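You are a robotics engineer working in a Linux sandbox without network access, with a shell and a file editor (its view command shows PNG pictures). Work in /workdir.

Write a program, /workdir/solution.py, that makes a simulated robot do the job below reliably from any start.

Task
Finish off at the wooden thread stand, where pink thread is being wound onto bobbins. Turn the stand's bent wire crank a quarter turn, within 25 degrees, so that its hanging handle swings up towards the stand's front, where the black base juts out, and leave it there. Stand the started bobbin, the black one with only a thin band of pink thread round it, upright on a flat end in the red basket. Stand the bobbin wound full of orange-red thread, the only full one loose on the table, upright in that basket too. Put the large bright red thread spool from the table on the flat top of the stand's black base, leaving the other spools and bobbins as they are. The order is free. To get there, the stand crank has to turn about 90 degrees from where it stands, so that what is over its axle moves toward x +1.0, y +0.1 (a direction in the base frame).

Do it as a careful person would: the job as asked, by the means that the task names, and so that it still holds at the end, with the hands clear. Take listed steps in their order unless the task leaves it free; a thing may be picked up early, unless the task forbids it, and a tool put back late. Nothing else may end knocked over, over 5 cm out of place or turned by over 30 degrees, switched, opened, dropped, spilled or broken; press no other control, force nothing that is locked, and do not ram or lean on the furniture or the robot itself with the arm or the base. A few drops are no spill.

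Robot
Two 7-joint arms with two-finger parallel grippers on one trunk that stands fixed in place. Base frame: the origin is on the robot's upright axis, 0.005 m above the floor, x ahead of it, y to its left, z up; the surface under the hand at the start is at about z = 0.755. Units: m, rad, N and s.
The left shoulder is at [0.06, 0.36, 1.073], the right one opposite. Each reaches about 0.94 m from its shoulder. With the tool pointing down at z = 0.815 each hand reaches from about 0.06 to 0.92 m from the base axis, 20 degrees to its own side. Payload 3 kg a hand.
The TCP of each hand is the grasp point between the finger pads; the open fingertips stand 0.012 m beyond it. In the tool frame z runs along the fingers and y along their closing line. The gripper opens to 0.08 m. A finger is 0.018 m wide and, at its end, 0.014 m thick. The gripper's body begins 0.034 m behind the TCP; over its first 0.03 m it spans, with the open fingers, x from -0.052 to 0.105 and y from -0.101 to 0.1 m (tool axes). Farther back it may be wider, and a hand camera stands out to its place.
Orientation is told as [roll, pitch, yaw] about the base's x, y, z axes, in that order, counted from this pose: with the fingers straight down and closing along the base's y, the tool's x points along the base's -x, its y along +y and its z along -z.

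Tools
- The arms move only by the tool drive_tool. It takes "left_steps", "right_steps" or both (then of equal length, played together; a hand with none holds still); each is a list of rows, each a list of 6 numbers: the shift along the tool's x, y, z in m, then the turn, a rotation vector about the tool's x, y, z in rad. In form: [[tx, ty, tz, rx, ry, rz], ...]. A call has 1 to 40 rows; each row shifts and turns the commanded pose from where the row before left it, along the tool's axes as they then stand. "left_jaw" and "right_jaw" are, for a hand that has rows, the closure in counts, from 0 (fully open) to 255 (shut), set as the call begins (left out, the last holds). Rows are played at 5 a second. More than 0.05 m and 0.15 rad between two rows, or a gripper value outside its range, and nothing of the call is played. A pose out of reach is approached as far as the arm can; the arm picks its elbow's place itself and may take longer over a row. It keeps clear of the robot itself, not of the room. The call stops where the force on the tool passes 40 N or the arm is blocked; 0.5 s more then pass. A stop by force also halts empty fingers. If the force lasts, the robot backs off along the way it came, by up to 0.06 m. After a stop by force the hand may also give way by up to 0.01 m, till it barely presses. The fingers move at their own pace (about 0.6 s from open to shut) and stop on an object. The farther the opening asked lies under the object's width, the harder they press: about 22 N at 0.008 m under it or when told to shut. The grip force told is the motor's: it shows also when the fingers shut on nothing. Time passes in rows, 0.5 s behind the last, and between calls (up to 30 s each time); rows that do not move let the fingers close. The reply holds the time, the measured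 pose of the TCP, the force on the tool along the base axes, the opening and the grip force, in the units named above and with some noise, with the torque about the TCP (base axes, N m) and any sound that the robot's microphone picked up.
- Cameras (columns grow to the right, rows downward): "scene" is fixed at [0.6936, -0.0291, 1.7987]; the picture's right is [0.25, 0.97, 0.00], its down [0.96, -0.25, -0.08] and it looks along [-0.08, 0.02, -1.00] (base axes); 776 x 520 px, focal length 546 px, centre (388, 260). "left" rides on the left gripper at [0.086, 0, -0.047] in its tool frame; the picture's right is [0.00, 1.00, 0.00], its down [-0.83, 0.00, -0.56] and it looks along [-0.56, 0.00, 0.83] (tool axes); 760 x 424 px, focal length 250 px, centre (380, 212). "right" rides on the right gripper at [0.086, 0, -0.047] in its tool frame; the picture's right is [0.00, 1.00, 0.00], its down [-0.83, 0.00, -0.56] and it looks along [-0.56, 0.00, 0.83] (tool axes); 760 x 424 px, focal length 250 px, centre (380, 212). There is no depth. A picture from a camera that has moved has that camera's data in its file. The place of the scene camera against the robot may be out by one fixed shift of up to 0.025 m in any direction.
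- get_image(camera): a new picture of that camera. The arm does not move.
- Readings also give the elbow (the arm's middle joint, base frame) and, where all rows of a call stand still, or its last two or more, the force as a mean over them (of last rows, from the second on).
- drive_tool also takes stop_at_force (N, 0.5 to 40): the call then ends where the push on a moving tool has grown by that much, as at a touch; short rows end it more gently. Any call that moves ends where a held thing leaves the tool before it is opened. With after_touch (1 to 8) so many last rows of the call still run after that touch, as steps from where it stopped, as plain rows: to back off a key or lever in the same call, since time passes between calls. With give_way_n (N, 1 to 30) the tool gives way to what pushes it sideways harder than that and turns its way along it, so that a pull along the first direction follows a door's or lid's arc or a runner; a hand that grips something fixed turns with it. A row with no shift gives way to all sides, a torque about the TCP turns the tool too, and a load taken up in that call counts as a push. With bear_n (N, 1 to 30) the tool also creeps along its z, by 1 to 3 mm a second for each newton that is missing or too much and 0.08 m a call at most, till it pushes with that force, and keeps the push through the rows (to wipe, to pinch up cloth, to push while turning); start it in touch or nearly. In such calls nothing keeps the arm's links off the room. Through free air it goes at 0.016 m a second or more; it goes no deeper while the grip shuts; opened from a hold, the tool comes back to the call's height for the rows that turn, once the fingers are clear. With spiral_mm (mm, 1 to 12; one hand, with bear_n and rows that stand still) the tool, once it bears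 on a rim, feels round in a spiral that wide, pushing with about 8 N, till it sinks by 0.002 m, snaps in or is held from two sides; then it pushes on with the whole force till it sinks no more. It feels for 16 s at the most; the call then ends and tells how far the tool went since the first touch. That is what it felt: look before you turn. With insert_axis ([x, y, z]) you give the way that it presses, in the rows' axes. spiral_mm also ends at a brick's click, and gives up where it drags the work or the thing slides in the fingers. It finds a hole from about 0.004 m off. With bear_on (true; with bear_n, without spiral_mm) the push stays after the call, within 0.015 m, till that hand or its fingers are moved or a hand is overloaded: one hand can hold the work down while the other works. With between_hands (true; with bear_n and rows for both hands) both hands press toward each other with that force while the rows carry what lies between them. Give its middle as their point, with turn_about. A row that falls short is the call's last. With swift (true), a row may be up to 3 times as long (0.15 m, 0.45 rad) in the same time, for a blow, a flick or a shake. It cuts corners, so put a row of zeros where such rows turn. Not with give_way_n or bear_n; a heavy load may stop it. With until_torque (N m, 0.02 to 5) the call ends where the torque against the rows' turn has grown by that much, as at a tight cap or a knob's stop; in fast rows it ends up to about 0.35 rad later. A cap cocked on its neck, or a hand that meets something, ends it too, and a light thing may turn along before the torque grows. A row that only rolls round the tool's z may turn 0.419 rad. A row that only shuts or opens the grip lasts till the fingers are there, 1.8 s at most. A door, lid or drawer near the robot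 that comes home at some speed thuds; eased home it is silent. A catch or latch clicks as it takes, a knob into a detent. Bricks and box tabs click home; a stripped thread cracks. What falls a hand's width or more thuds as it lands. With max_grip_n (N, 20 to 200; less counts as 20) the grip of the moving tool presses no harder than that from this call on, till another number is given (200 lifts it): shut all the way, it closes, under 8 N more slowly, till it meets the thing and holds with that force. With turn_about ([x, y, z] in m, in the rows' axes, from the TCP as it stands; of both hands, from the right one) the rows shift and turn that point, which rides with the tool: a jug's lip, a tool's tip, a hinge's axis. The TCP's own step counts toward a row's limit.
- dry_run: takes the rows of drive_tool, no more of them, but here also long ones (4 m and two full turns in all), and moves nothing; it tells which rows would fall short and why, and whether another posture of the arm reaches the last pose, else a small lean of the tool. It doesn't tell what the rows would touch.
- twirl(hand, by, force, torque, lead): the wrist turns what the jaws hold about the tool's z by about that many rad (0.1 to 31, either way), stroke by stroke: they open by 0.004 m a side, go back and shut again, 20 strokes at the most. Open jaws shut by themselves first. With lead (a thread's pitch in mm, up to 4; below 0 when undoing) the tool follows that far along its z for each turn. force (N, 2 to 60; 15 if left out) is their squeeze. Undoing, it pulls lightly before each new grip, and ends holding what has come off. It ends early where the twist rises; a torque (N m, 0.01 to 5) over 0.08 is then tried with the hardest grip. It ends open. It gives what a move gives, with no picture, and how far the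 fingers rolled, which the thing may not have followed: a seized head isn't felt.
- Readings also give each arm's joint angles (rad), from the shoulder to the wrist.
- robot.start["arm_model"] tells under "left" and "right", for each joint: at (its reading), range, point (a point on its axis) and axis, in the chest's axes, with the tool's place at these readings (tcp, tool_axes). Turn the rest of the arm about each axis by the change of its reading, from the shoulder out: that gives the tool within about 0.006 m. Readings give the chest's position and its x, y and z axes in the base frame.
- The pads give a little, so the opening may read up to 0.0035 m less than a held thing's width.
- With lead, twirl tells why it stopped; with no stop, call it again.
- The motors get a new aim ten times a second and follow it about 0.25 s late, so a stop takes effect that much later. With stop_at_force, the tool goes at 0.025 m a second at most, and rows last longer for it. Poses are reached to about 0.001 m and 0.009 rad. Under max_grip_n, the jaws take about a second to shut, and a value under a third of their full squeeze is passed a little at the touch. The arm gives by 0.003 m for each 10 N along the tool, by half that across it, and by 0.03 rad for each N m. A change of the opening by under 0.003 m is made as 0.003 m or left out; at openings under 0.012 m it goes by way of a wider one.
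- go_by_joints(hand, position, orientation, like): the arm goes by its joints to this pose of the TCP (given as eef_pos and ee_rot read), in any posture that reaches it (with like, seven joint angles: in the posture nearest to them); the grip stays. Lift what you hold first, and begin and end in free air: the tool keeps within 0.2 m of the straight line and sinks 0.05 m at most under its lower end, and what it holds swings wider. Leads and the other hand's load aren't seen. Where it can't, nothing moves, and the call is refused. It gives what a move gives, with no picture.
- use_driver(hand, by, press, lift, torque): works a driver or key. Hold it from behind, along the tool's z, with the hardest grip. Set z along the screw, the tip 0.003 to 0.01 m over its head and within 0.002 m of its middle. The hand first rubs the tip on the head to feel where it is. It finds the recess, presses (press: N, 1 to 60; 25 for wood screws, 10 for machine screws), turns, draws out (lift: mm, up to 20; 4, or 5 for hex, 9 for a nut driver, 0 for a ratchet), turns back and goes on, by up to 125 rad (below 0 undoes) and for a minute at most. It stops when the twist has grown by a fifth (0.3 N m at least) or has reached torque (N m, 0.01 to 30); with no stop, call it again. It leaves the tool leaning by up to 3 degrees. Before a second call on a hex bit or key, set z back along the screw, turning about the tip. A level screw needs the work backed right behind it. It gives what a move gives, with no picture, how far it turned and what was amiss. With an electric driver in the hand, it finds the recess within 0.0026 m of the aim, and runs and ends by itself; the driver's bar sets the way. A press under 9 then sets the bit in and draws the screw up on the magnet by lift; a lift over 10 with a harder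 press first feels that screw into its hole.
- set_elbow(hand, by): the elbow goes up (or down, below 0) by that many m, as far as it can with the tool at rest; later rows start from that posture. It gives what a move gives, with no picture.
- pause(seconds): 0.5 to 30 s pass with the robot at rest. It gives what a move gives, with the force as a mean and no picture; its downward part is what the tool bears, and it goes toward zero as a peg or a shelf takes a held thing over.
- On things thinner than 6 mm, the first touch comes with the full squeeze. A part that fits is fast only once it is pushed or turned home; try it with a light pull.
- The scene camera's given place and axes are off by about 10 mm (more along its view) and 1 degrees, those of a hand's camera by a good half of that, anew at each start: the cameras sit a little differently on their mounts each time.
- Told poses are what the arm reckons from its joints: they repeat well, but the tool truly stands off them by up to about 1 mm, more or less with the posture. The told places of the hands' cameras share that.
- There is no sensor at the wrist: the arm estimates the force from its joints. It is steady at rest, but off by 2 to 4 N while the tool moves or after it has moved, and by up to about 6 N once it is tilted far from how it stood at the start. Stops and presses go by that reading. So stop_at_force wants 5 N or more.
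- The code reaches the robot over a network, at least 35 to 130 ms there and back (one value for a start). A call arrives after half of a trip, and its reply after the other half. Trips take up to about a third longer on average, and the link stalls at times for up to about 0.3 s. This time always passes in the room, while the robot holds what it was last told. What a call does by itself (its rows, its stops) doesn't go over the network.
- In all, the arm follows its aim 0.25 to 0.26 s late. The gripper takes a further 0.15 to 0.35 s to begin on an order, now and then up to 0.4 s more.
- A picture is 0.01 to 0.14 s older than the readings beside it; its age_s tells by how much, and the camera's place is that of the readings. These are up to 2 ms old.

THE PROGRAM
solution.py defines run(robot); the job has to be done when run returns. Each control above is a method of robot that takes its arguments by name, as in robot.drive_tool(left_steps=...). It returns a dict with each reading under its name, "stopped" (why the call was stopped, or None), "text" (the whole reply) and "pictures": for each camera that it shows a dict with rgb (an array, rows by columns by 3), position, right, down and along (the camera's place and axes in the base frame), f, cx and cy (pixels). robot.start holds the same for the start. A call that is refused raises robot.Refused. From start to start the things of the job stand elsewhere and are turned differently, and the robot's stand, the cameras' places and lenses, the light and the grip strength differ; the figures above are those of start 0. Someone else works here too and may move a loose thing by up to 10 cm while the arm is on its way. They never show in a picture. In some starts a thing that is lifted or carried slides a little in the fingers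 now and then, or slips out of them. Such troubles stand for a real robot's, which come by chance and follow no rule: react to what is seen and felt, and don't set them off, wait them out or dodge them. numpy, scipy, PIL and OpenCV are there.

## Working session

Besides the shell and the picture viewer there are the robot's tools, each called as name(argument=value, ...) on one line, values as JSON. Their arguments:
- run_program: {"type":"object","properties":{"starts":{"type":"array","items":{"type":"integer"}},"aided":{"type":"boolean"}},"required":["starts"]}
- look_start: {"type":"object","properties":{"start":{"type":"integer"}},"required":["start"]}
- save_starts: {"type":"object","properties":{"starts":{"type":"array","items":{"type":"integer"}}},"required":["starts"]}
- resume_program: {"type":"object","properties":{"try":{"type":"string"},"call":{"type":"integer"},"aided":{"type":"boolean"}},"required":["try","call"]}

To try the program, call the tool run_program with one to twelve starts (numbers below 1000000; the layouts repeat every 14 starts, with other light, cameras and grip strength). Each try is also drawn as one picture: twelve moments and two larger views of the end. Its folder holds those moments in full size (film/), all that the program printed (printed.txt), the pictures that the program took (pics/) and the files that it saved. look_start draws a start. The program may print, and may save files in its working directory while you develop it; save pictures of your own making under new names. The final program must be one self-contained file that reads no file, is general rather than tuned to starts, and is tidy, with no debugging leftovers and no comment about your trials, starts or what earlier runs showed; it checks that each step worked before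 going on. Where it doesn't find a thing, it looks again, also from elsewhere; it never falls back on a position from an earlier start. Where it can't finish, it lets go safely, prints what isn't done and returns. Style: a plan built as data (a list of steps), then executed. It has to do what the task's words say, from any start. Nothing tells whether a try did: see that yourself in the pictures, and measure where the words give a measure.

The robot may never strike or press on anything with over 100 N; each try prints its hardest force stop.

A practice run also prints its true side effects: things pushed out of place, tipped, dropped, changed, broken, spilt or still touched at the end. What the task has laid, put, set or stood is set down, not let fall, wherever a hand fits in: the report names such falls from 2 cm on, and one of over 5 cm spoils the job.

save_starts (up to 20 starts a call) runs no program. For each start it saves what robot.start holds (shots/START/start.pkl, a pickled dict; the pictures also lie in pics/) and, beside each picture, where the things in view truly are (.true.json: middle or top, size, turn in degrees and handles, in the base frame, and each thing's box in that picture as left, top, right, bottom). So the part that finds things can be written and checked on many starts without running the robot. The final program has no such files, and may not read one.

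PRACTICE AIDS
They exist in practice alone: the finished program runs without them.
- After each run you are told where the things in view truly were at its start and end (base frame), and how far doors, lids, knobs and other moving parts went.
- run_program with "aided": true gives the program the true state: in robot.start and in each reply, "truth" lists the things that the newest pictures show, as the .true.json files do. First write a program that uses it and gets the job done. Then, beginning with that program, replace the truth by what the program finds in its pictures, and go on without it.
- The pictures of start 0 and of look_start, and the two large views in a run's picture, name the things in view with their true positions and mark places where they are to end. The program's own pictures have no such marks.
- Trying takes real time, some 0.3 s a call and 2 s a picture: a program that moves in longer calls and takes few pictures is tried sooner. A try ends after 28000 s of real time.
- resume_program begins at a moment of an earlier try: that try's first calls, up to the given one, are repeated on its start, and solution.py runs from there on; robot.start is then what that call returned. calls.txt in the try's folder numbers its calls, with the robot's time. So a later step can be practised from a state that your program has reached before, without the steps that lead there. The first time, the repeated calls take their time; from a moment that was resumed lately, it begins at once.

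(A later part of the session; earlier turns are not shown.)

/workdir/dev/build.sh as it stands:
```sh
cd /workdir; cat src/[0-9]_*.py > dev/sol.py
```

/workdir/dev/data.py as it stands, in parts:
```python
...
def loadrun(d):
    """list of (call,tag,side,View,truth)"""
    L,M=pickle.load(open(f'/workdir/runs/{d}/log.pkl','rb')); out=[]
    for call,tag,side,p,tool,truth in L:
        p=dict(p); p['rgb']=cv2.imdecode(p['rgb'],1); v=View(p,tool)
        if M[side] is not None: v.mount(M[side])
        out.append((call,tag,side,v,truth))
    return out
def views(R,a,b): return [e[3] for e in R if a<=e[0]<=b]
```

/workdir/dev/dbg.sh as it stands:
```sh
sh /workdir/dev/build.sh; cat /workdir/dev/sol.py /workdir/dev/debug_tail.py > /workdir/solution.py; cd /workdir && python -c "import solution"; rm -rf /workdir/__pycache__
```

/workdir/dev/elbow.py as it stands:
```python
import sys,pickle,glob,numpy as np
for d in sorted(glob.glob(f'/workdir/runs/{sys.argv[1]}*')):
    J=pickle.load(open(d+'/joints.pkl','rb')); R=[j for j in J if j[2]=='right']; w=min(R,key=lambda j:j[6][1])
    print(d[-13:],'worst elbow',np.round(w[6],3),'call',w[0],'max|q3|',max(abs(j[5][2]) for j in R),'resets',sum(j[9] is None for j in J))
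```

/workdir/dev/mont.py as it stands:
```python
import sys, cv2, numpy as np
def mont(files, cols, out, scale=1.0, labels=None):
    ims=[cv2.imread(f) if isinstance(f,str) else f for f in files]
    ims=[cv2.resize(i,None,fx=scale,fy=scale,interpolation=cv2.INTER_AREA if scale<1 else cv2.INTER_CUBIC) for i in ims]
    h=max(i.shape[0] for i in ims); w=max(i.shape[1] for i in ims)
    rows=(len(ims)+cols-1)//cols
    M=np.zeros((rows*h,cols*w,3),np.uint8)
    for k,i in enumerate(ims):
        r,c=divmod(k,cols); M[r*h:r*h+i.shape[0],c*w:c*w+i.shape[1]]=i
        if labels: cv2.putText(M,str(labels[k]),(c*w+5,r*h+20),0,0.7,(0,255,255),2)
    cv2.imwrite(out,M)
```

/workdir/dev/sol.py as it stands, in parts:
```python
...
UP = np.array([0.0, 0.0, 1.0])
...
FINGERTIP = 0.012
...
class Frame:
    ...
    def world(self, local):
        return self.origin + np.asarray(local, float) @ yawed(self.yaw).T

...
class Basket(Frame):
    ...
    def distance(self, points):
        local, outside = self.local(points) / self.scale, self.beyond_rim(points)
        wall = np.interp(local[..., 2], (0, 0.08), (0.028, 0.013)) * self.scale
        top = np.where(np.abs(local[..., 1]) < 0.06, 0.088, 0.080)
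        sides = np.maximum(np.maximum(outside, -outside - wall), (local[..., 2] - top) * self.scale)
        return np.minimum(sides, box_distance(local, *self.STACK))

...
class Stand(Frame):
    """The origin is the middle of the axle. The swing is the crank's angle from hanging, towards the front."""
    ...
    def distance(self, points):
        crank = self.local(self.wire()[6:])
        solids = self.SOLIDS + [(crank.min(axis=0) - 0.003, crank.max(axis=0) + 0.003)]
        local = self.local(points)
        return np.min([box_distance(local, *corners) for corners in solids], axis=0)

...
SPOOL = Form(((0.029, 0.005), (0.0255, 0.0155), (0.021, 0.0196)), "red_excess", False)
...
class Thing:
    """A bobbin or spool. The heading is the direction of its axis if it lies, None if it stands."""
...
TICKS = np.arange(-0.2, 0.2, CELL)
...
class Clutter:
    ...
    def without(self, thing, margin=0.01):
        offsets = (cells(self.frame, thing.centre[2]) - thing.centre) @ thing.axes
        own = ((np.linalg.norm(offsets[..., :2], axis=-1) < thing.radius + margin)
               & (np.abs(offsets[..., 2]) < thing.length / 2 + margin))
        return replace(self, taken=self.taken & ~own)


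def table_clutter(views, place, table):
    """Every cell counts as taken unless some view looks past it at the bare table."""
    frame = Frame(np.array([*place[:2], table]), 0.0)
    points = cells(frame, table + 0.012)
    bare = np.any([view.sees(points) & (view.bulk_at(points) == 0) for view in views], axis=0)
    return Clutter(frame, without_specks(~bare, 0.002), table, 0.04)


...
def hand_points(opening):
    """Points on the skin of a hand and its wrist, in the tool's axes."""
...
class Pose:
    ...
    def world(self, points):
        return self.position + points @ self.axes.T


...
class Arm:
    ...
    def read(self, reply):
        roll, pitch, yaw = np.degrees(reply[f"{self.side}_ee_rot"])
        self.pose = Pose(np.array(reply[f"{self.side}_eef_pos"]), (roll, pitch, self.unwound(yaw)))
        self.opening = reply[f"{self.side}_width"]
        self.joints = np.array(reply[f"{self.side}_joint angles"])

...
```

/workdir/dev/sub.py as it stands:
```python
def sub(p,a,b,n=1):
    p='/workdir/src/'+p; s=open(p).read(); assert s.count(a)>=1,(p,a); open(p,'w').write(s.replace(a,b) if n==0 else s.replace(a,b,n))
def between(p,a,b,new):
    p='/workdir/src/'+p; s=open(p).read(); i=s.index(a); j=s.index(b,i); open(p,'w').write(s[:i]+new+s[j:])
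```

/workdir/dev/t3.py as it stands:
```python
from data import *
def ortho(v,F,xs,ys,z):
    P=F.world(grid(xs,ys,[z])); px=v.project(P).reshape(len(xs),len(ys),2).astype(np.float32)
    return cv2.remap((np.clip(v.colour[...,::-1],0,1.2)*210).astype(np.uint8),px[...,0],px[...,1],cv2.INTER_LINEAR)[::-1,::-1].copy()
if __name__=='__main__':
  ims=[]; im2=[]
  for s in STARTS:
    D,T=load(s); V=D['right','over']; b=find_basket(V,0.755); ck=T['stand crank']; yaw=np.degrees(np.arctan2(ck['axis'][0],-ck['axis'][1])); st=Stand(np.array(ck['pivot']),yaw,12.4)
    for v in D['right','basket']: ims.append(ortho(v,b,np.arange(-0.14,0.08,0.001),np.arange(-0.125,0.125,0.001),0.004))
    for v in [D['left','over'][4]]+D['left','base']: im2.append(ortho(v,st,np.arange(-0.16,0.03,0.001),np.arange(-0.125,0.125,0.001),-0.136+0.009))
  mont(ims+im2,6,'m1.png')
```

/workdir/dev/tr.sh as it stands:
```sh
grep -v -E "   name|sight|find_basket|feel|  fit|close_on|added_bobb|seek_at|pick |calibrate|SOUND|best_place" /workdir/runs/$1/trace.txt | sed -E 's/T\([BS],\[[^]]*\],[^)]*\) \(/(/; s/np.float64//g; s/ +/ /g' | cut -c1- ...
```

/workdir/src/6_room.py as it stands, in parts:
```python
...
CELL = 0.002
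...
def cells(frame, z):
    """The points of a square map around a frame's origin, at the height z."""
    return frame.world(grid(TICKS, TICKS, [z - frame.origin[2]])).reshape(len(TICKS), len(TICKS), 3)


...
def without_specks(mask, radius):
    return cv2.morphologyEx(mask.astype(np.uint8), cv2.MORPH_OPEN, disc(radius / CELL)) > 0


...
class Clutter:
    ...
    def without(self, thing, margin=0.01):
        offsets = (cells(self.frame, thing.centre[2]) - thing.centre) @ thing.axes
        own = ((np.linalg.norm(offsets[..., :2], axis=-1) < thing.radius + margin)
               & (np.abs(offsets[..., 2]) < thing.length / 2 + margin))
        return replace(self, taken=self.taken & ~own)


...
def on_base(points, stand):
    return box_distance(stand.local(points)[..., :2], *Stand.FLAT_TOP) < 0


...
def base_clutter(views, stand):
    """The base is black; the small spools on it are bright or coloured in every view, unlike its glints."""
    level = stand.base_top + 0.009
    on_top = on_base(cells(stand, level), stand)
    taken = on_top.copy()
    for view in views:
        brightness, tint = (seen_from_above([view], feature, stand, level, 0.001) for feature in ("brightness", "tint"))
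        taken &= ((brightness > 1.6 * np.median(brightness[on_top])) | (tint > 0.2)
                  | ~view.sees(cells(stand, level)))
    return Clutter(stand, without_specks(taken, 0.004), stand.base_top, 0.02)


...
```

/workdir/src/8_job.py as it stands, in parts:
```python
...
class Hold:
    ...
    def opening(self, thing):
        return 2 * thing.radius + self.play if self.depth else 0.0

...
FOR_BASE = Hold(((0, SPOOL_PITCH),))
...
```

run_program(starts=[14,15,18,19,20,21,22], aided=true)

```text
start 14: the program ran to its end; ended at 264 s after 169 calls; force stops 0; side effects: none; picture: runs/017_start14/film.png
truly, at the start (base frame, m): stand crank middle [0.925, 0.047, 0.955], turned to 0.0 degrees (shut 0.0, open 360.0); started bobbin middle [0.658, 0.054, 0.77], turned -121.0 degrees; red basket top [0.806, -0.138, 0.758], turned -88.0 degrees; wound bobbin middle [0.53, -0.102, 0.77], turned 166.0 degrees; large thread spool middle [0.498, 0.171, 0.774], turned -84.0 degrees; thread stand base top [0.842, 0.111, 0.833], turned -84.0 degrees; empty bobbin middle [0.657, 0.29, 0.77], turned -45.0 degrees; empty bobbin middle [0.702, 0.252, 0.77], turned -23.0 degrees; right lid clip middle [0.621, 0.428, 0.849], turned to 0.0 degrees (shut 0.0, open 95.0); empty bobbin middle [0.691, 0.285, 0.77], turned -45.0 degrees; empty bobbin middle [0.676, 0.319, 0.77], turned -70.0 degrees; empty bobbin middle [0.734, 0.282, 0.77], turned -79.0 degrees; empty bobbin middle [0.713, 0.317, 0.77], turned -24.0 degrees; supply spool middle [0.921, 0.115, 0.969], turned to 0.0 degrees (shut 0.0, open 360.0); empty bobbin middle [0.664, 0.352, 0.77], turned -33.0 degrees; empty bobbin middle [0.699, 0.348, 0.77], turned -59.0 degrees
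truly, at the end (base frame, m): stand crank middle [0.915, 0.044, 0.972], turned to -88.5 degrees (shut 0.0, open 360.0); started bobbin middle [0.739, -0.127, 0.774], turned 131.0 degrees; red basket top [0.806, -0.138, 0.758], turned -88.0 degrees; wound bobbin middle [0.756, -0.164, 0.774], turned -149.0 degrees; large thread spool middle [0.826, 0.076, 0.853], turned -68.0 degrees; thread stand base top [0.843, 0.11, 0.833], turned -83.0 degrees; front lid clip middle [0.519, 0.483, 0.849], turned to 0.0 degrees (shut 0.0, open 95.0); clip lid middle [0.613, 0.494, 0.858], turned -84.0 degrees; left lid clip middle [0.606, 0.56, 0.849], turned to 0.0 degrees (shut 0.0, open 95.0); right lid clip middle [0.621, 0.428, 0.849], turned to 0.0 degrees (shut 0.0, open 95.0); back lid clip middle [0.708, 0.505, 0.849], turned to 0.0 degrees (shut 0.0, open 95.0); clear box middle [0.613, 0.494, 0.807], turned -84.0 degrees; yellow lure middle [0.799, 0.479, 0.89], turned -124.0 degrees; squat reel box lid middle [0.776, 0.626, 0.879], turned to -0.0 degrees (shut 0.0, open 120.0)
truly, parts that move: stand crank turns from 0 (shut) to 360 (open) degrees: 0 at the start, -88.5 to 0.1 on the way, -88.5 at the end; right lid clip turns from 0 (shut) to 95 (open) degrees: 0 at the start, 0 to 0 on the way, 0 at the end; supply spool turns from 0 (shut) to 360 (open) degrees: 0 at the start, 0 to 484.6 on the way, 484.6 at the end; front lid clip turns from 0 (shut) to 95 (open) degrees: 0 at the start, 0 to 0 on the way, 0 at the end; left lid clip turns from 0 (shut) to 95 (open) degrees: 0 at the start, 0 to 0 on the way, 0 at the end; squat reel box lid turns from 0 (shut) to 120 (open) degrees: -0 at the start, -0 to -0 on the way, -0 at the end; back lid clip turns from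 0 (shut) to 95 (open) degrees: 0 at the start, 0 to 0 on the way, 0 at the end

start 15: the program ran to its end; ended at 239 s after 162 calls; force stops 0; side effects: none; picture: runs/017_start15/film.png
truly, at the start (base frame, m): stand crank middle [0.894, -0.104, 0.962], turned to 0.0 degrees (shut 0.0, open 360.0); started bobbin middle [0.617, 0.01, 0.777], turned -11.0 degrees; red basket top [0.741, -0.263, 0.765], turned -99.0 degrees; wound bobbin middle [0.444, -0.036, 0.777], turned 36.0 degrees; large thread spool middle [0.498, 0.1, 0.781], turned -95.0 degrees; thread stand base top [0.824, -0.025, 0.84], turned -95.0 degrees; right lid clip middle [0.668, 0.329, 0.856], turned to 0.0 degrees (shut 0.0, open 95.0); front lid clip middle [0.578, 0.402, 0.856], turned to 0.0 degrees (shut 0.0, open 95.0); empty bobbin middle [0.677, 0.186, 0.777], turned -57.0 degrees; clip lid middle [0.673, 0.395, 0.865], turned -95.0 degrees; empty bobbin middle [0.702, 0.211, 0.777], turned -81.0 degrees; empty bobbin middle [0.696, 0.245, 0.777], turned -44.0 degrees; treble hook middle [0.617, 0.362, 0.777], turned -178.0 degrees; empty bobbin middle [0.71, 0.175, 0.777], turned -56.0 degrees; empty bobbin middle [0.714, 0.14, 0.777], turned -34.0 degrees; treble hook middle [0.613, 0.38, 0.777], turned 171.0 degrees
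truly, at the end (base frame, m): stand crank middle [0.883, -0.105, 0.98], turned to -88.7 degrees (shut 0.0, open 360.0); started bobbin middle [0.679, -0.236, 0.781], turned -55.0 degrees; red basket top [0.741, -0.263, 0.765], turned -99.0 degrees; wound bobbin middle [0.691, -0.279, 0.781], turned 69.0 degrees; large thread spool middle [0.804, -0.049, 0.86], turned -79.0 degrees; thread stand base top [0.825, -0.027, 0.84], turned -94.0 degrees; front lid clip middle [0.578, 0.402, 0.856], turned to 0.0 degrees (shut 0.0, open 95.0); left lid clip middle [0.678, 0.461, 0.856], turned to 0.0 degrees (shut 0.0, open 95.0); clip lid middle [0.673, 0.395, 0.865], turned -95.0 degrees; right lid clip middle [0.668, 0.329, 0.856], turned to 0.0 degrees (shut 0.0, open 95.0); clear box middle [0.673, 0.395, 0.814], turned -95.0 degrees
truly, parts that move: stand crank turns from 0 (shut) to 360 (open) degrees: 0 at the start, -88.7 to 0.1 on the way, -88.7 at the end; right lid clip turns from 0 (shut) to 95 (open) degrees: 0 at the start, 0 to 0 on the way, 0 at the end; front lid clip turns from 0 (shut) to 95 (open) degrees: 0 at the start, 0 to 0 on the way, 0 at the end; left lid clip turns from 0 (shut) to 95 (open) degrees: 0 at the start, 0 to 0 on the way, 0 at the end; back lid clip turns from 0 (shut) to 95 (open) degrees: 0 at the start, 0 to 0 on the way, 0 at the end; tall reel box lid turns from 0 (shut) to 120 (open) degrees: -0 at the start, -0 to -0 on the way, -0 at the end; supply spool turns from 0 (shut) to 360 (open) degrees: 0 at the start, 0 to 333.1 on the way, 333.1 at the end

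start 18: the program ran to its end; ended at 278 s after 185 calls; force stops 0; side effects: none; picture: runs/017_start18/film.png
truly, at the start (base frame, m): stand crank middle [0.901, -0.008, 0.967], turned to 0.0 degrees (shut 0.0, open 360.0); started bobbin middle [0.592, 0.02, 0.781], turned -81.0 degrees; red basket top [0.754, -0.172, 0.77], turned -97.0 degrees; wound bobbin middle [0.409, -0.061, 0.781], turned 9.0 degrees; large thread spool middle [0.498, 0.182, 0.786], turned -92.0 degrees; thread stand base top [0.829, 0.069, 0.845], turned -92.0 degrees; red basket middle [0.754, -0.172, 0.81], turned -97.0 degrees; red-headed lure middle [0.92, -0.316, 0.933], turned 2.0 degrees; wound bobbin middle [0.757, -0.252, 0.785], turned -15.0 degrees; wound bobbin middle [0.755, -0.197, 0.785], turned -39.0 degrees; filament tape roll middle [0.576, -0.444, 0.824], turned 116.0 degrees; wound bobbin middle [0.779, -0.227, 0.785], turned -34.0 degrees; gold lure middle [0.934, -0.281, 0.922], turned -6.0 degrees; open carton middle [0.669, -0.408, 0.811], turned -98.0 degrees; wound bobbin middle [0.79, -0.261, 0.785], turned -16.0 degrees; gold line spool middle [0.735, -0.437, 0.815], turned -92.0 degrees
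truly, at the end (base frame, m): stand crank middle [0.891, -0.009, 0.985], turned to -90.4 degrees (shut 0.0, open 360.0); started bobbin middle [0.69, -0.149, 0.785], turned -175.0 degrees; red basket top [0.754, -0.172, 0.77], turned -97.0 degrees; wound bobbin middle [0.702, -0.187, 0.785], turned 74.0 degrees; large thread spool middle [0.807, 0.036, 0.864], turned -77.0 degrees; thread stand base top [0.829, 0.068, 0.845], turned -92.0 degrees; front lid clip middle [0.567, 0.487, 0.861], turned to 0.0 degrees (shut 0.0, open 95.0); clip lid middle [0.663, 0.483, 0.87], turned -92.0 degrees; left lid clip middle [0.665, 0.549, 0.861], turned to 0.0 degrees (shut 0.0, open 95.0); right lid clip middle [0.66, 0.417, 0.861], turned to 0.0 degrees (shut 0.0, open 95.0); clear box middle [0.663, 0.483, 0.819], turned -93.0 degrees; back lid clip middle [0.758, 0.479, 0.861], turned to 0.0 degrees (shut 0.0, open 95.0)
truly, parts that move: stand crank turns from 0 (shut) to 360 (open) degrees: 0 at the start, -90.5 to 0.2 on the way, -90.4 at the end; right lid clip turns from 0 (shut) to 95 (open) degrees: 0 at the start, 0 to 0 on the way, 0 at the end; supply spool turns from 0 (shut) to 360 (open) degrees: 0 at the start, 0 to 0 on the way, 0 at the end; front lid clip turns from 0 (shut) to 95 (open) degrees: 0 at the start, 0 to 0 on the way, 0 at the end; left lid clip turns from 0 (shut) to 95 (open) degrees: 0 at the start, 0 to 0 on the way, 0 at the end; back lid clip turns from 0 (shut) to 95 (open) degrees: 0 at the start, 0 to 0 on the way, 0 at the end
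While trying to stand the started bobbin in the basket: the started bobbin is no longer where it was.

start 19: the program ran to its end; ended at 308 s after 195 calls; force stops 0; side effects: none; picture: runs/017_start19/film.png
truly, at the start (base frame, m): stand crank middle [0.857, -0.05, 0.951], turned to 0.0 degrees (shut 0.0, open 360.0); started bobbin middle [0.568, -0.024, 0.765], turned 153.0 degrees; red basket top [0.716, -0.218, 0.754], turned -95.0 degrees; wound bobbin middle [0.389, -0.039, 0.765], turned 2.0 degrees; large thread spool middle [0.449, 0.128, 0.77], turned -91.0 degrees; thread stand base top [0.783, 0.025, 0.829], turned -91.0 degrees; red basket middle [0.716, -0.218, 0.791], turned -95.0 degrees; red-headed lure middle [0.886, -0.357, 0.908], turned 3.0 degrees; right lid clip middle [0.603, 0.367, 0.845], turned to 0.0 degrees (shut 0.0, open 95.0); wound bobbin middle [0.721, -0.294, 0.768], turned -13.0 degrees; filament tape roll middle [0.542, -0.497, 0.811], turned 117.0 degrees; wound bobbin middle [0.717, -0.242, 0.768], turned -37.0 degrees; empty bobbin middle [0.622, 0.226, 0.765], turned -53.0 degrees; wound bobbin middle [0.741, -0.269, 0.768], turned -33.0 degrees; open carton middle [0.638, -0.456, 0.797], turned -96.0 degrees; gold lure middle [0.898, -0.322, 0.9], turned -4.0 degrees
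truly, at the end (base frame, m): stand crank middle [0.847, -0.051, 0.969], turned to -89.7 degrees (shut 0.0, open 360.0); started bobbin middle [0.661, -0.192, 0.768], turned 15.0 degrees; red basket top [0.716, -0.218, 0.754], turned -95.0 degrees; wound bobbin middle [0.66, -0.232, 0.768], turned 8.0 degrees; large thread spool middle [0.763, -0.009, 0.849], turned -75.0 degrees; thread stand base top [0.783, 0.023, 0.829], turned -90.0 degrees; front lid clip middle [0.509, 0.435, 0.845], turned to 0.0 degrees (shut 0.0, open 95.0); left lid clip middle [0.605, 0.5, 0.845], turned to 0.0 degrees (shut 0.0, open 95.0); clip lid middle [0.604, 0.434, 0.854], turned -91.0 degrees; right lid clip middle [0.603, 0.367, 0.845], turned to 0.0 degrees (shut 0.0, open 95.0); back lid clip middle [0.699, 0.432, 0.845], turned to 0.0 degrees (shut 0.0, open 95.0); clear box middle [0.604, 0.434, 0.803], turned -91.0 degrees; yellow lure middle [0.787, 0.395, 0.895], turned -132.0 degrees; squat reel box lid middle [0.782, 0.544, 0.868], turned to -0.0 degrees (shut 0.0, open 120.0)
truly, parts that move: stand crank turns from 0 (shut) to 360 (open) degrees: 0 at the start, -90 to 0.1 on the way, -89.7 at the end; right lid clip turns from 0 (shut) to 95 (open) degrees: 0 at the start, 0 to 0 on the way, 0 at the end; supply spool turns from 0 (shut) to 360 (open) degrees: 0 at the start, 0 to 360.1 on the way, 360.1 at the end; front lid clip turns from 0 (shut) to 95 (open) degrees: 0 at the start, 0 to 0 on the way, 0 at the end; back lid clip turns from 0 (shut) to 95 (open) degrees: 0 at the start, 0 to 0 on the way, 0 at the end; tall reel box lid turns from 0 (shut) to 120 (open) degrees: -0 at the start, -0 to -0 on the way, -0 at the end; left lid clip turns from 0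 (shut) to 95 (open) degrees: 0 at the start, 0 to 0 on the way, 0 at the end; squat reel box lid turns from 0 (shut) to 120 (open) degrees: -0 at the start, -0 to -0 on the way, -0 at the end

start 20: the program ran to its end; ended at 326 s after 219 calls; force stops 0; side effects: none; picture: runs/017_start20/film.png
truly, at the start (base frame, m): stand crank middle [0.926, -0.06, 0.953], turned to 0.1 degrees (shut 0.0, open 360.0); started bobbin middle [0.477, -0.007, 0.768], turned -18.0 degrees; red basket top [0.771, -0.216, 0.756], turned -100.0 degrees; wound bobbin middle [0.414, -0.071, 0.768], turned 156.0 degrees; large thread spool middle [0.534, 0.15, 0.773], turned -95.0 degrees; thread stand base top [0.858, 0.021, 0.831], turned -95.0 degrees; right lid clip middle [0.707, 0.377, 0.847], turned to 0.0 degrees (shut 0.0, open 95.0); front lid clip middle [0.619, 0.452, 0.848], turned to 0.0 degrees (shut 0.0, open 95.0); clip lid middle [0.714, 0.443, 0.856], turned -95.0 degrees; filament tape roll middle [0.574, -0.48, 0.814], turned 113.0 degrees; empty bobbin middle [0.714, 0.234, 0.768], turned -57.0 degrees; empty bobbin middle [0.739, 0.258, 0.768], turned -82.0 degrees; empty bobbin middle [0.734, 0.293, 0.768], turned -45.0 degrees; empty bobbin middle [0.747, 0.222, 0.768], turned -57.0 degrees; empty bobbin middle [0.75, 0.188, 0.768], turned -35.0 degrees; empty bobbin middle [0.768, 0.282, 0.768], turned -71.0 degrees
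truly, at the end (base frame, m): stand crank middle [0.917, -0.06, 0.971], turned to -89.4 degrees (shut 0.0, open 360.0); started bobbin middle [0.674, -0.2, 0.772], turned -65.0 degrees; red basket top [0.771, -0.216, 0.756], turned -100.0 degrees; wound bobbin middle [0.708, -0.213, 0.772], turned -179.0 degrees; large thread spool middle [0.848, -0.013, 0.86], turned -16.0 degrees; thread stand base top [0.859, 0.02, 0.831], turned -95.0 degrees; clip lid middle [0.714, 0.443, 0.856], turned -95.0 degrees; right lid clip middle [0.707, 0.377, 0.847], turned to 0.0 degrees (shut 0.0, open 95.0)
truly, parts that move: stand crank turns from 0 (shut) to 360 (open) degrees: 0.1 at the start, -89.7 to 0.1 on the way, -89.4 at the end; right lid clip turns from 0 (shut) to 95 (open) degrees: 0 at the start, 0 to 0 on the way, 0 at the end; front lid clip turns from 0 (shut) to 95 (open) degrees: 0 at the start, 0 to 0 on the way, 0 at the end; left lid clip turns from 0 (shut) to 95 (open) degrees: 0 at the start, 0 to 0 on the way, 0 at the end; back lid clip turns from 0 (shut) to 95 (open) degrees: 0 at the start, 0 to 0 on the way, 0 at the end; supply spool turns from 0 (shut) to 360 (open) degrees: 0 at the start, 0 to 0 on the way, 0 at the end
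While trying to put the large spool on the stand's base: it slipped out of the fingers.

start 21: the program ran to its end; ended at 237 s after 162 calls; force stops 0; side effects: none; picture: runs/017_start21/film.png
truly, at the start (base frame, m): stand crank middle [0.933, -0.121, 0.96], turned to 0.0 degrees (shut 0.0, open 360.0); started bobbin middle [0.615, 0.009, 0.774], turned 115.0 degrees; red basket top [0.777, -0.277, 0.763], turned -100.0 degrees; wound bobbin middle [0.534, -0.173, 0.774], turned 17.0 degrees; large thread spool middle [0.542, 0.091, 0.779], turned -96.0 degrees; thread stand base top [0.865, -0.04, 0.838], turned -96.0 degrees; right lid clip middle [0.717, 0.316, 0.854], turned to 0.0 degrees (shut 0.0, open 95.0); empty bobbin middle [0.723, 0.174, 0.774], turned -58.0 degrees; empty bobbin middle [0.755, 0.162, 0.774], turned -57.0 degrees; empty bobbin middle [0.759, 0.127, 0.774], turned -36.0 degrees; empty bobbin middle [0.748, 0.198, 0.774], turned -82.0 degrees; empty bobbin middle [0.743, 0.232, 0.774], turned -45.0 degrees; front lid clip middle [0.629, 0.392, 0.854], turned to 0.0 degrees (shut 0.0, open 95.0); empty bobbin middle [0.784, 0.188, 0.774], turned -37.0 degrees; empty bobbin middle [0.777, 0.221, 0.774], turned -71.0 degrees; empty bobbin middle [0.797, 0.149, 0.774], turned -91.0 degrees
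truly, at the end (base frame, m): stand crank middle [0.923, -0.121, 0.978], turned to -91.4 degrees (shut 0.0, open 360.0); started bobbin middle [0.728, -0.246, 0.778], turned 64.0 degrees; red basket top [0.777, -0.277, 0.763], turned -100.0 degrees; wound bobbin middle [0.723, -0.285, 0.778], turned 93.0 degrees; large thread spool middle [0.844, -0.062, 0.858], turned -80.0 degrees; thread stand base top [0.866, -0.042, 0.838], turned -95.0 degrees; front lid clip middle [0.629, 0.392, 0.854], turned to 0.0 degrees (shut 0.0, open 95.0); left lid clip middle [0.73, 0.448, 0.854], turned to 0.0 degrees (shut 0.0, open 95.0); clip lid middle [0.724, 0.382, 0.863], turned -96.0 degrees
truly, parts that move: stand crank turns from 0 (shut) to 360 (open) degrees: 0 at the start, -92.3 to 0 on the way, -91.4 at the end; right lid clip turns from 0 (shut) to 95 (open) degrees: 0 at the start, 0 to 0 on the way, 0 at the end; front lid clip turns from 0 (shut) to 95 (open) degrees: 0 at the start, 0 to 0 on the way, 0 at the end; left lid clip turns from 0 (shut) to 95 (open) degrees: 0 at the start, 0 to 0 on the way, 0 at the end; back lid clip turns from 0 (shut) to 95 (open) degrees: 0 at the start, 0 to 0 on the way, 0 at the end; supply spool turns from 0 (shut) to 360 (open) degrees: 0 at the start, 0 to 102.6 on the way, 102.6 at the end

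start 22: the program ran to its end; ended at 252 s after 165 calls; force stops 0; side effects: none; picture: runs/017_start22/film.png
truly, at the start (base frame, m): stand crank middle [0.93, -0.073, 0.953], turned to 0.0 degrees (shut 0.0, open 360.0); started bobbin middle [0.657, 0.024, 0.767], turned -50.0 degrees; red basket top [0.773, -0.227, 0.756], turned -101.0 degrees; wound bobbin middle [0.516, -0.012, 0.767], turned 112.0 degrees; large thread spool middle [0.541, 0.142, 0.772], turned -96.0 degrees; thread stand base top [0.863, 0.008, 0.831], turned -96.0 degrees; filament tape roll middle [0.576, -0.488, 0.811], turned 112.0 degrees; right lid clip middle [0.718, 0.366, 0.847], turned to 0.0 degrees (shut 0.0, open 95.0); empty bobbin middle [0.722, 0.223, 0.767], turned -58.0 degrees; empty bobbin middle [0.758, 0.176, 0.767], turned -36.0 degrees; empty bobbin middle [0.755, 0.211, 0.767], turned -57.0 degrees; empty bobbin middle [0.748, 0.247, 0.767], turned -83.0 degrees; empty bobbin middle [0.796, 0.198, 0.767], turned -91.0 degrees; empty bobbin middle [0.743, 0.282, 0.767], turned -46.0 degrees; empty bobbin middle [0.783, 0.237, 0.767], turned -37.0 degrees; empty bobbin middle [0.777, 0.271, 0.767], turned -72.0 degrees
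truly, at the end (base frame, m): stand crank middle [0.919, -0.073, 0.971], turned to -90.0 degrees (shut 0.0, open 360.0); started bobbin middle [0.704, -0.208, 0.771], turned -88.0 degrees; red basket top [0.773, -0.227, 0.756], turned -101.0 degrees; wound bobbin middle [0.727, -0.239, 0.771], turned 143.0 degrees; large thread spool middle [0.841, -0.011, 0.851], turned -86.0 degrees; thread stand base top [0.863, 0.007, 0.831], turned -96.0 degrees; front lid clip middle [0.63, 0.442, 0.847], turned to 0.0 degrees (shut 0.0, open 95.0); clip lid middle [0.725, 0.432, 0.856], turned -96.0 degrees; left lid clip middle [0.732, 0.498, 0.847], turned to 0.0 degrees (shut 0.0, open 95.0); right lid clip middle [0.718, 0.366, 0.847], turned to 0.0 degrees (shut 0.0, open 95.0)
truly, parts that move: stand crank turns from 0 (shut) to 360 (open) degrees: 0 at the start, -90 to 0.1 on the way, -90 at the end; right lid clip turns from 0 (shut) to 95 (open) degrees: 0 at the start, 0 to 0 on the way, 0 at the end; supply spool turns from 0 (shut) to 360 (open) degrees: 0 at the start, 0 to 386.2 on the way, 386.2 at the end; front lid clip turns from 0 (shut) to 95 (open) degrees: 0 at the start, 0 to 0 on the way, 0 at the end; left lid clip turns from 0 (shut) to 95 (open) degrees: 0 at the start, 0 to 0 on the way, 0 at the end; back lid clip turns from 0 (shut) to 95 (open) degrees: 0 at the start, 0 to 0 on the way, 0 at the end
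```

```bash
cd /workdir; sh dev/tr.sh 017_start20; cd dev; python elbow.py 017 | tail -20; cd ..; grep -h best_place runs/017_*/trace.txt | sed -E 's/.*room/room/' | paste - - - ; grep -h STOPPED runs/017_*/trace.txt
```

```text
#35 t46 find_stand [8] Basket([ 0.7709 -0.2159 0.7532],-10.1,0.958) -> Stand([0.9351 0.011 0.967 ],-5.1,sw14.0) 
#45 t64 locate wound bobbin right -> (T(B,[ 0.4141 -0.0713 0.7676],None,s0.956,sup1.00),.) 
#46 t64 best_grasp right (FOR_BASKET) -> (FOR_BASKET,P([ 0.4141 -0.0713 0.7767],[ 0. 14. 0.])) 
#60 t87 set_down right P([ 0.7077 -0.2137 0.7801],[ 0. 14. 25.]) -> [ 0.7077 -0.2133 0.771 ] 
#71 t100 locate started bobbin right -> (T(B,[ 0.4767 -0.0071 0.7674],None,s0.954,sup1.00),.) 
#72 t100 best_grasp right (FOR_BASKET) -> (FOR_BASKET,P([ 0.4767 -0.0071 0.7765],[ 0. 14. 30.])) 
#87 t123 set_down right P([ 0.6716 -0.1982 0.78 ],[ 0. 14. -10.]) -> [ 0.6718 -0.1981 0.7737] 
#104 t144 locate large spool left -> (T(S,[0.5339 0.1508 0.7724],-5,s0.968,sup1.00),.) 
#104 t144 best_grasp left (FOR_BASE) -> (None,None) 
#105 t144 best_grasp left (TILTED,BY_FINGERTIPS) -> (BY_FINGERTIPS,P([0.5339 0.1508 0.7817],[ 0. 14. -5.2])) 
#121 t170 set_down left P([ 0.47 -0.12 0.7815],[ 0. 14. 0.]) -> [ 0.4702 -0.12 0.7732] 
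#130 t182 locate large spool left -> (T(S,[ 0.4704 -0.1203 0.7723],0,s0.968,sup1.00),.) 
#132 t185 best_grasp left (FOR_BASE) -> (FOR_BASE,P([ 0.4704 -0.1203 0.7743],[ 0. -20. 0.3])) 
#140 t197 STOPPED stopped in row 7 (left hand): the held thing left the tool; the commanded pose is now the measured one
While trying to put the large spool on the stand's base: it slipped out of the fingers.
#155 t219 locate large spool left -> (T(S,[ 0.4943 -0.1083 0.7822],None,s0.970,sup1.00),.) 
#156 t219 best_grasp left (FOR_BASE) -> (FOR_BASE,P([ 0.4943 -0.1083 0.8053],[ 0. -20. -90.])) 
#168 t244 set_down left P([ 0.8475 -0.0129 0.8819],[ 0. -20. -15.2]) -> [ 0.8471 -0.0114 0.8594] 
#173 t249 spool_on_base [2] Stand([0.9361 0.0111 0.9666],-5.2,sw13.9) -> T(S,[ 0.8488 -0.0117 0.8594],None,s0.977,sup1.00) 
#181 t263 inspect_crank -> right Stand([0.9365 0.0109 0.967 ],-5.3,sw13.9)
#197 t291 inspect_crank -> right Stand([0.9376 0.0103 0.9671],-5.3,sw102.9)
#209 t307 spool_on_base [2] Stand([0.9376 0.0103 0.9671],-5.3,sw102.9) -> T(S,[ 0.85 -0.0129 0.8603],None,s0.999,sup1.00) 
#218 t323 inspect_crank -> right Stand([0.9375 0.0101 0.9669],-5.2,sw102.9)
#219 t326 end
s/017_start14 worst elbow [ 0.331 -0.36   1.256] call 146 max|q3| 0.735 resets 8
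s/017_start15 worst elbow [ 0.28  -0.383  1.313] call 131 max|q3| 0.859 resets 5
s/017_start18 worst elbow [ 0.111 -0.363  1.396] call 171 max|q3| 0.871 resets 10
s/017_start19 worst elbow [ 0.281 -0.376  1.313] call 193 max|q3| 0.665 resets 8
s/017_start20 worst elbow [ 0.278 -0.362  1.316] call 214 max|q3| 0.733 resets 10
s/017_start21 worst elbow [ 0.298 -0.391  1.294] call 128 max|q3| 0.803 resets 5
s/017_start22 worst elbow [ 0.107 -0.355  1.396] call 1 max|q3| 0.799 resets 8
room 0.0113 merit 0.0115	room 0.0117 merit 0.0117	room 0.0053 merit -0.0045
room 0.0091 merit 0.0100	room 0.0112 merit 0.0112	room 0.0051 merit -0.0047
room 0.0089 merit 0.0092	room 0.0103 merit 0.0103	room 0.0068 merit -0.0030
room 0.0088 merit 0.0067	room 0.0052 merit 0.0052	room 0.0186 merit 0.0170
room 0.0061 merit -0.0037	room 0.0125 merit 0.0095	room 0.0082 merit 0.0082
room 0.0184 merit 0.0170	room 0.0046 merit -0.0052	room 0.0168 merit 0.0082
room 0.0089 merit 0.0067	room 0.0056 merit 0.0056	room 0.0047 merit -0.0051
room 0.0065 merit 0.0071	room 0.0089 merit 0.0089	room -0.0000 merit -0.0052
#140 t197 STOPPED stopped in row 7 (left hand): the held thing left the tool; the commanded pose is now the measured one
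```

View /workdir/runs/017_start20/film.png

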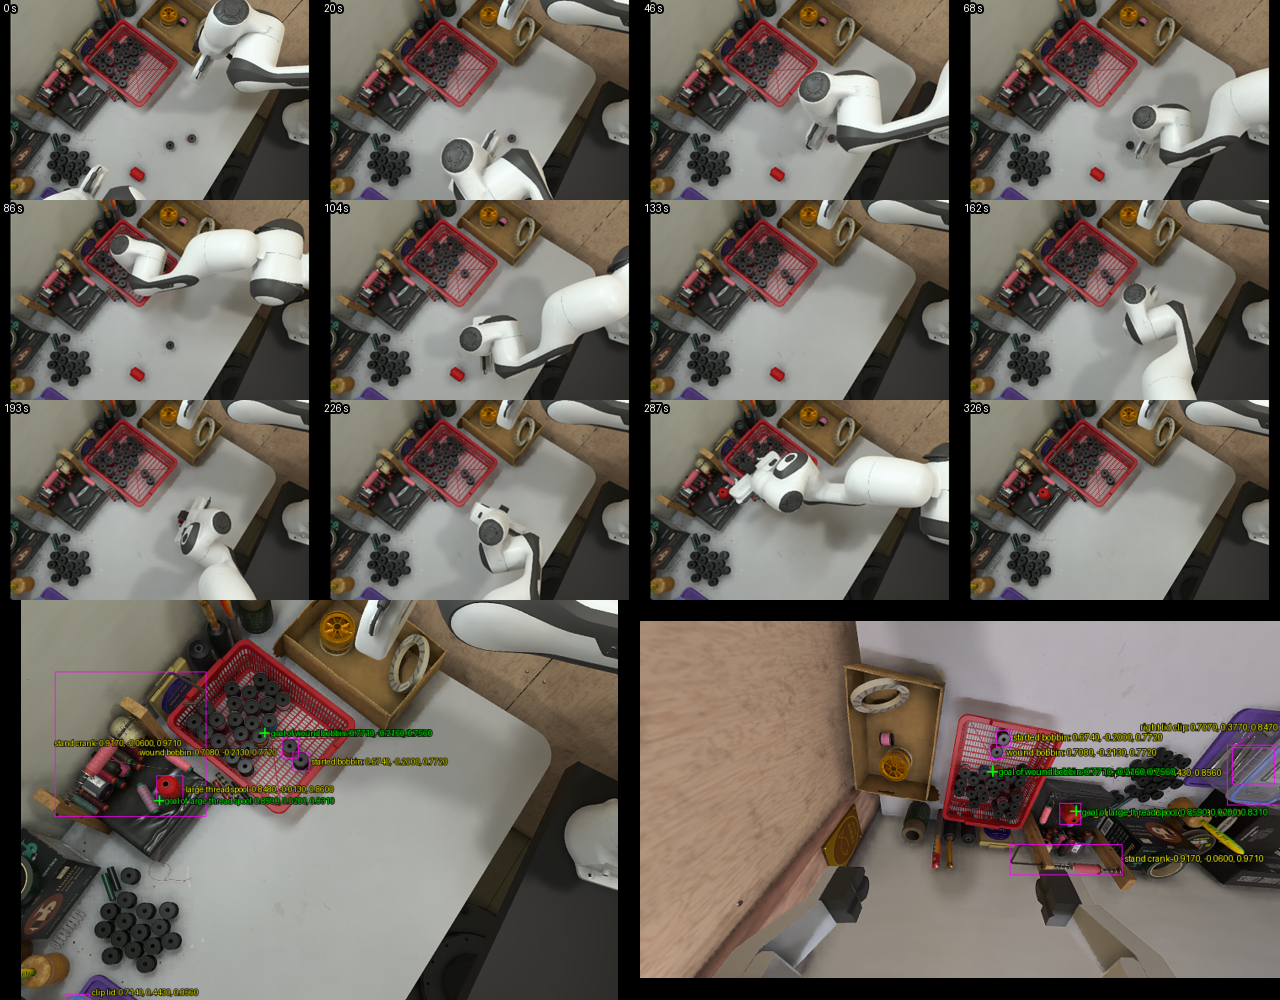

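```bash
cd /workdir; cat dev/data.py dev/t4.py; sh dev/tr.sh 017_start19 | grep -A8 "locate large" | head -20
```

```text
import sys,pickle,glob,os,time; sys.path.insert(0,'/workdir/dev')
os.system('sh /workdir/dev/build.sh')
from sol import *
from mont import mont
np.set_printoptions(suppress=True,precision=4,linewidth=200)
def tool_of(pic):
    C=np.column_stack([pic['right'],pic['down'],pic['along']]); M=np.array([[0,-0.8268,-0.5625],[1,0,0],[0,-0.5625,0.8268]])
    R=C@M.T; return np.array(pic['position'])-R@CAMERA_IN_TOOL,R,0.08
def load(s,run='006',cal=True):
    L=pickle.load(open(f'/workdir/runs/{run}_start{s}/log.pkl','rb')); D={}; T={}
    for t in L[0][2]['truth']: T.setdefault(t['name'],t)
    for tag,cam,r in L[1:]:
        p=r['pictures'][cam]; D.setdefault((cam,tag),[]).append(View(p,tool_of(p) if cam!='scene' else None))
    if cal:
        m=pickle.load(open('/workdir/dev/mounts.pkl','rb'))
        for (cam,tag),vs in D.items():
            if cam!='scene':
                for v in vs: v.mount(m[s,cam])
    return D,T
STARTS=[0,1,2,7,8,9]
def bgr(v): return v.rgb[...,::-1].copy()
def dots(im,px,c=(0,255,255),k=1):
    for p in np.atleast_2d(px):
        if np.all(np.abs(p)<5000): cv2.circle(im,(int(round((p[0]+.5)*k)),int(round((p[1]+.5)*k))),1,c,-1)
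def loadrun(d):
    """list of (call,tag,side,View,truth)"""
    L,M=pickle.load(open(f'/workdir/runs/{d}/log.pkl','rb')); out=[]
    for call,tag,side,p,tool,truth in L:
        p=dict(p); p['rgb']=cv2.imdecode(p['rgb'],1); v=View(p,tool)
        if M[side] is not None: v.mount(M[side])
        out.append((call,tag,side,v,truth))
    return out
def views(R,a,b): return [e[3] for e in R if a<=e[0]<=b]
from data import *
from t3 import ortho
ims=[]
def pic(v,c,z):
    im=ortho(v,c.frame,TICKS,TICKS,z-c.frame.origin[2]); im=cv2.resize(im,None,fx=2,fy=2,interpolation=cv2.INTER_CUBIC)
    m=cv2.resize(c.taken[::-1,::-1].astype(np.uint8),None,fx=2,fy=2,interpolation=cv2.INTER_NEAREST)
    cv2.drawContours(im,cv2.findContours(m,cv2.RETR_LIST,cv2.CHAIN_APPROX_NONE)[0],-1,(0,255,0),1); return im
rows=[[],[],[]]
for s in STARTS:
    D,T=load(s); V=D['right','over']; b=find_basket(V,0.755); st=find_stand(V,b)
    b2,su=b.refitted(D['right','basket'],(0.006,0.003),firmness=20); print(s,(b2.origin-b.origin)*1000,b2.yaw-b.yaw,su)
    c=basket_clutter(D['right','basket'],b2); rows[0].append(pic(D['right','basket'][0],c,b.floor)[110:350,70:330])
    c=base_clutter(D['left','base'],st); rows[1].append(pic(D['left','base'][0],c,st.base_top+0.009)[150:390,70:330])
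    p=np.array(T['started bobbin']['centre']); c=table_clutter(D['right','started bobbin'][:2],p,b.origin[2]); rows[2].append(cv2.resize(pic(D['right','started bobbin'][0],c,b.origin[2]+0.012),(260,260)))
mont(sum(rows[:2],[]),6,'m1.png')
#104 t157 locate large spool left -> (T(S,[0.4489 0.1271 0.7704],0,s0.978,sup0.99),.) 
#104 t157 best_grasp left (FOR_BASE) -> (None,None) 
#105 t157 best_grasp left (TILTED,BY_FINGERTIPS) -> (BY_FINGERTIPS,P([0.4489 0.1271 0.7797],[ 0. 14. -0.4])) 
#121 t184 set_down left P([ 0.47 -0.12 0.7789],[ 0. 14. 0.]) -> [ 0.4703 -0.1195 0.7701] 
#130 t196 locate large spool left -> (T(S,[ 0.4708 -0.1203 0.7701],0,s0.977,sup0.99),.) 
#132 t200 best_grasp left (FOR_BASE) -> (FOR_BASE,P([ 0.4708 -0.1203 0.7721],[ 0. -20. 0.4])) 
#144 t224 set_down left P([ 0.7619 -0.0072 0.8503],[ 0. -20. 14.7]) -> [ 0.762 -0.0073 0.847 ] 
#149 t229 spool_on_base [2] Stand([0.8601 0.0223 0.9651],-0.3,sw13.8) -> T(S,[ 0.7616 -0.0071 0.8494],14,s0.993,sup1.00) 
#157 t243 inspect_crank -> right Stand([0.8608 0.022 0.9648],-0.4,sw13.9)
#173 t272 inspect_crank -> right Stand([0.862 0.0211 0.9645],-0.4,sw103.2)
#185 t288 spool_on_base [2] Stand([0.862 0.0211 0.9645],-0.4,sw103.2) -> T(S,[ 0.7636 -0.0095 0.8486],14,s1.000,sup1.00) 
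#194 t304 inspect_crank -> right Stand([0.8625 0.0211 0.9645],-0.4,sw103.1)
#195 t308 end
```

```bash
cd /workdir/dev; cat > t30.py <<'E'
from data import *
from t3 import ortho
def pic(v,c,z):
    im=ortho(v,c.frame,TICKS,TICKS,z-c.frame.origin[2]); im=cv2.resize(im,None,fx=2,fy=2,interpolation=cv2.INTER_CUBIC)
    m=cv2.resize(c.taken[::-1,::-1].astype(np.uint8),None,fx=2,fy=2,interpolation=cv2.INTER_NEAREST)
    cv2.drawContours(im,cv2.findContours(m,cv2.RETR_LIST,cv2.CHAIN_APPROX_NONE)[0],-1,(0,255,0),1); return im
if __name__=='__main__':
  ims=[]
  for run,p,h,s,tab in (('017_start19',[0.4489,0.1271,0.7704],0,.978,.7512),('017_start20',[0.5339,0.1508,0.7724],-5,.968,.7532)):
    R=loadrun(run); V=views(R,101,104); print([(e[0],e[1]) for e in R if 95<e[0]<106])
    th=Thing(SPOOL,np.array(p),h,s)
    c=table_clutter(V,th.centre,tab); c2=c.without(th)
    ims+= [pic(V[0],c2,tab+.012),pic(V[1],c2,tab+.012)]
    pose=Pose(th.centre+UP*(th.height/2+FINGERTIP-(th.radius+.01)),(0,-20,h))
    d=c2.distance(pose.world(hand_points(FOR_BASE.opening(th)))); print(d.min(),d.argmin(),d[:24])
  mont(ims,2,'o.png')
E
python t30.py
```

```text
[(98, ''), (100, ''), (102, '/locate'), (104, '/locate')]
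0.00183119997382164 1 [0.0044 0.0018 0.0111 0.0102 0.002  0.0055 0.0102 0.0116 0.0202 0.0247 0.017  0.032  0.017  0.032  0.0108 0.0259 0.0108 0.0259 0.0515 0.044  0.0633 0.0633 0.0633 0.0633]
[(98, ''), (100, ''), (102, '/locate'), (104, '/locate')]
0.001492957817390561 5 [0.017  0.0168 0.017  0.0203 0.0057 0.0015 0.0108 0.0108 0.0242 0.0218 0.017  0.032  0.017  0.032  0.0108 0.0259 0.0108 0.0259 0.0515 0.044  0.0633 0.0633 0.0633 0.0633]
```

View /workdir/dev/o.png

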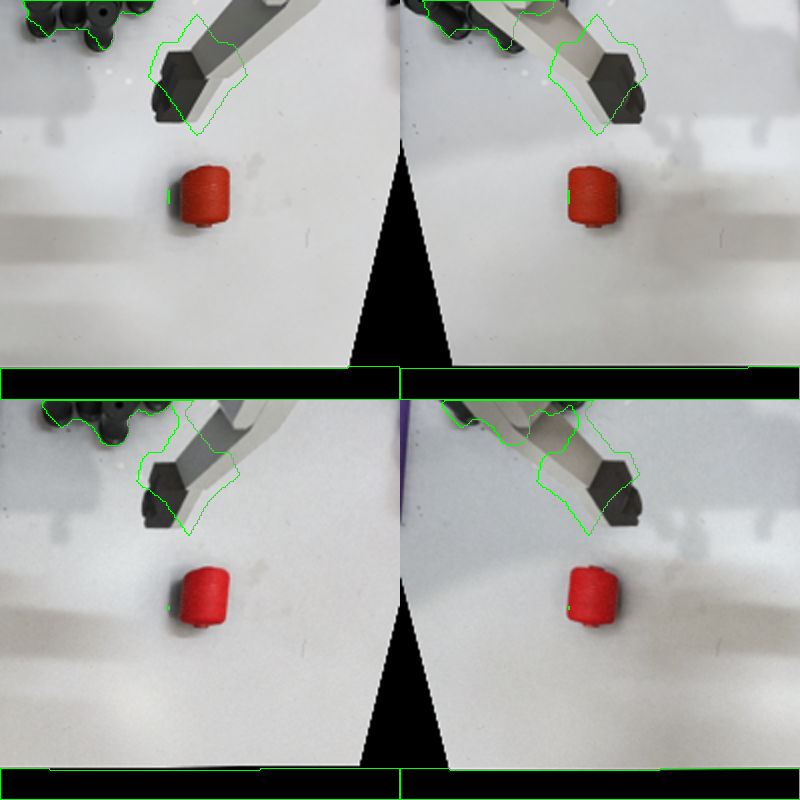

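```bash
cd /workdir/dev; python - <<E
from sub import *
sub('6_room.py','''        return replace(self, taken=self.taken & ~own)''','''        return replace(self, taken=without_specks(self.taken & ~own, CELL))''')
E
cat > t31.py <<'E'
from t30 import *
import re
ims=[]
for run in sys.argv[1:]:
    R=loadrun(run); tr=open(f'/workdir/runs/{run}/trace.txt').read()
    m=re.search(r'spool_on_base \[2\] Stand\(\[([^\]]*)\],([-\d.]+),sw([-\d.]+)',tr); st=Stand(np.array(m[1].split(),float),float(m[2]),float(m[3]))
    n=int(re.search(r'#(\d+) t\d+ locate large',tr)[1])
    V=[e[3] for e in R if e[0]<n and e[1]=='' ][-2:]
    c=base_clutter(V,st)
    for v in V:
        im=pic(v,c,st.base_top+0.009)[170:350,100:300]; ims.append(cv2.resize((255*(im/255.)**.6).astype(np.uint8),None,fx=1.6,fy=1.6))
mont(ims,4,'o.png')
E
python t31.py 017_start22 017_start14 017_start15 017_start21 017_start18 017_start20
```

```text
(no output)
```

View /workdir/dev/o.png

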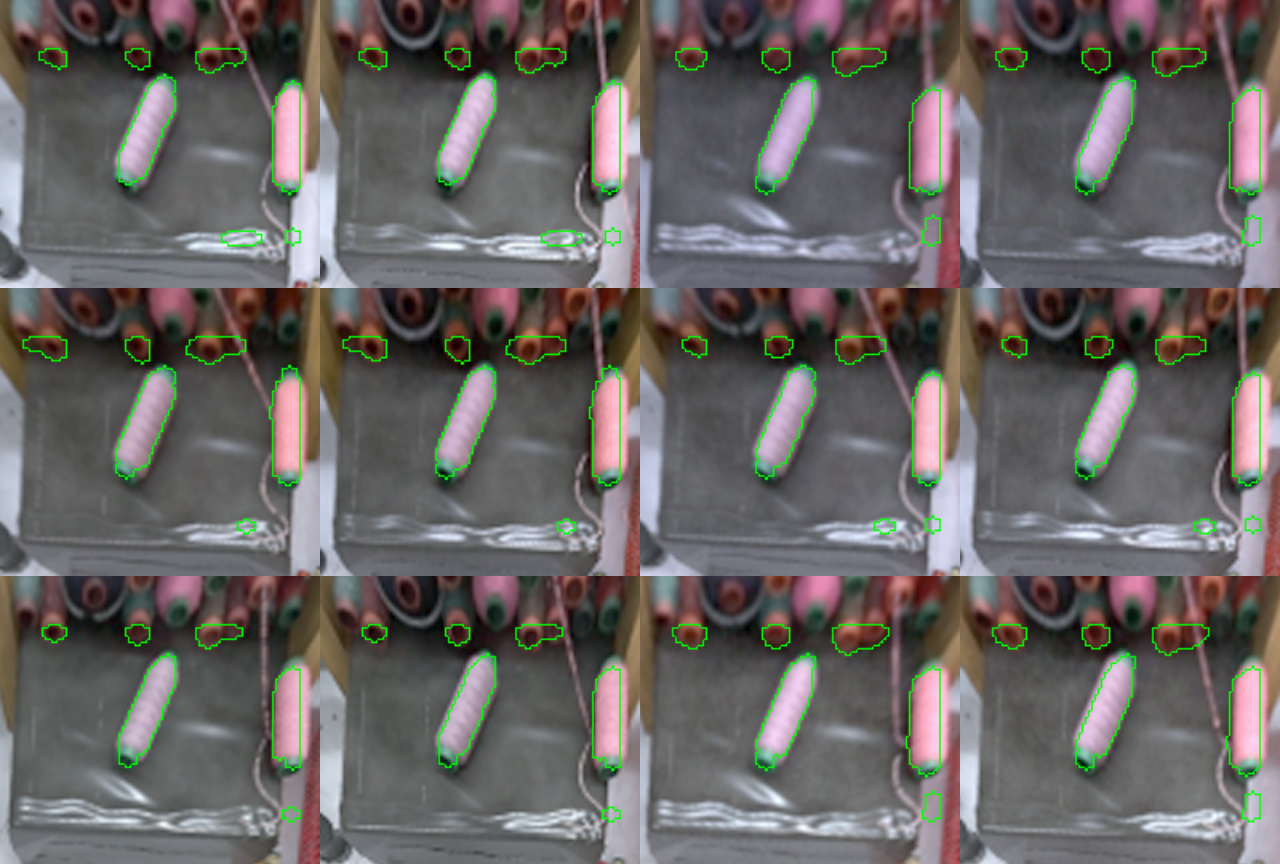

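```bash
cd /workdir/dev; python - <<E
from sub import *
sub('6_room.py','''    """The base is black; the small spools on it are bright or coloured in every view, unlike its glints."""
    level = stand.base_top + 0.009
    on_top = on_base(cells(stand, level), stand)
    taken = on_top.copy()
''','''    """The base is black; short of its glinting front edge, what is bright or coloured in every view lies on it."""
    level = stand.base_top + 0.009
    on_top = on_base(cells(stand, level), stand)
    taken = on_top & (TICKS[:, None] > Stand.FLAT_TOP[0][0] + 0.016)
''')
E
python t31.py 017_start22 017_start14 017_start15 017_start21 017_start18 017_start20; cd ..; sh dev/dbg.sh
```

```text
(no output)
```

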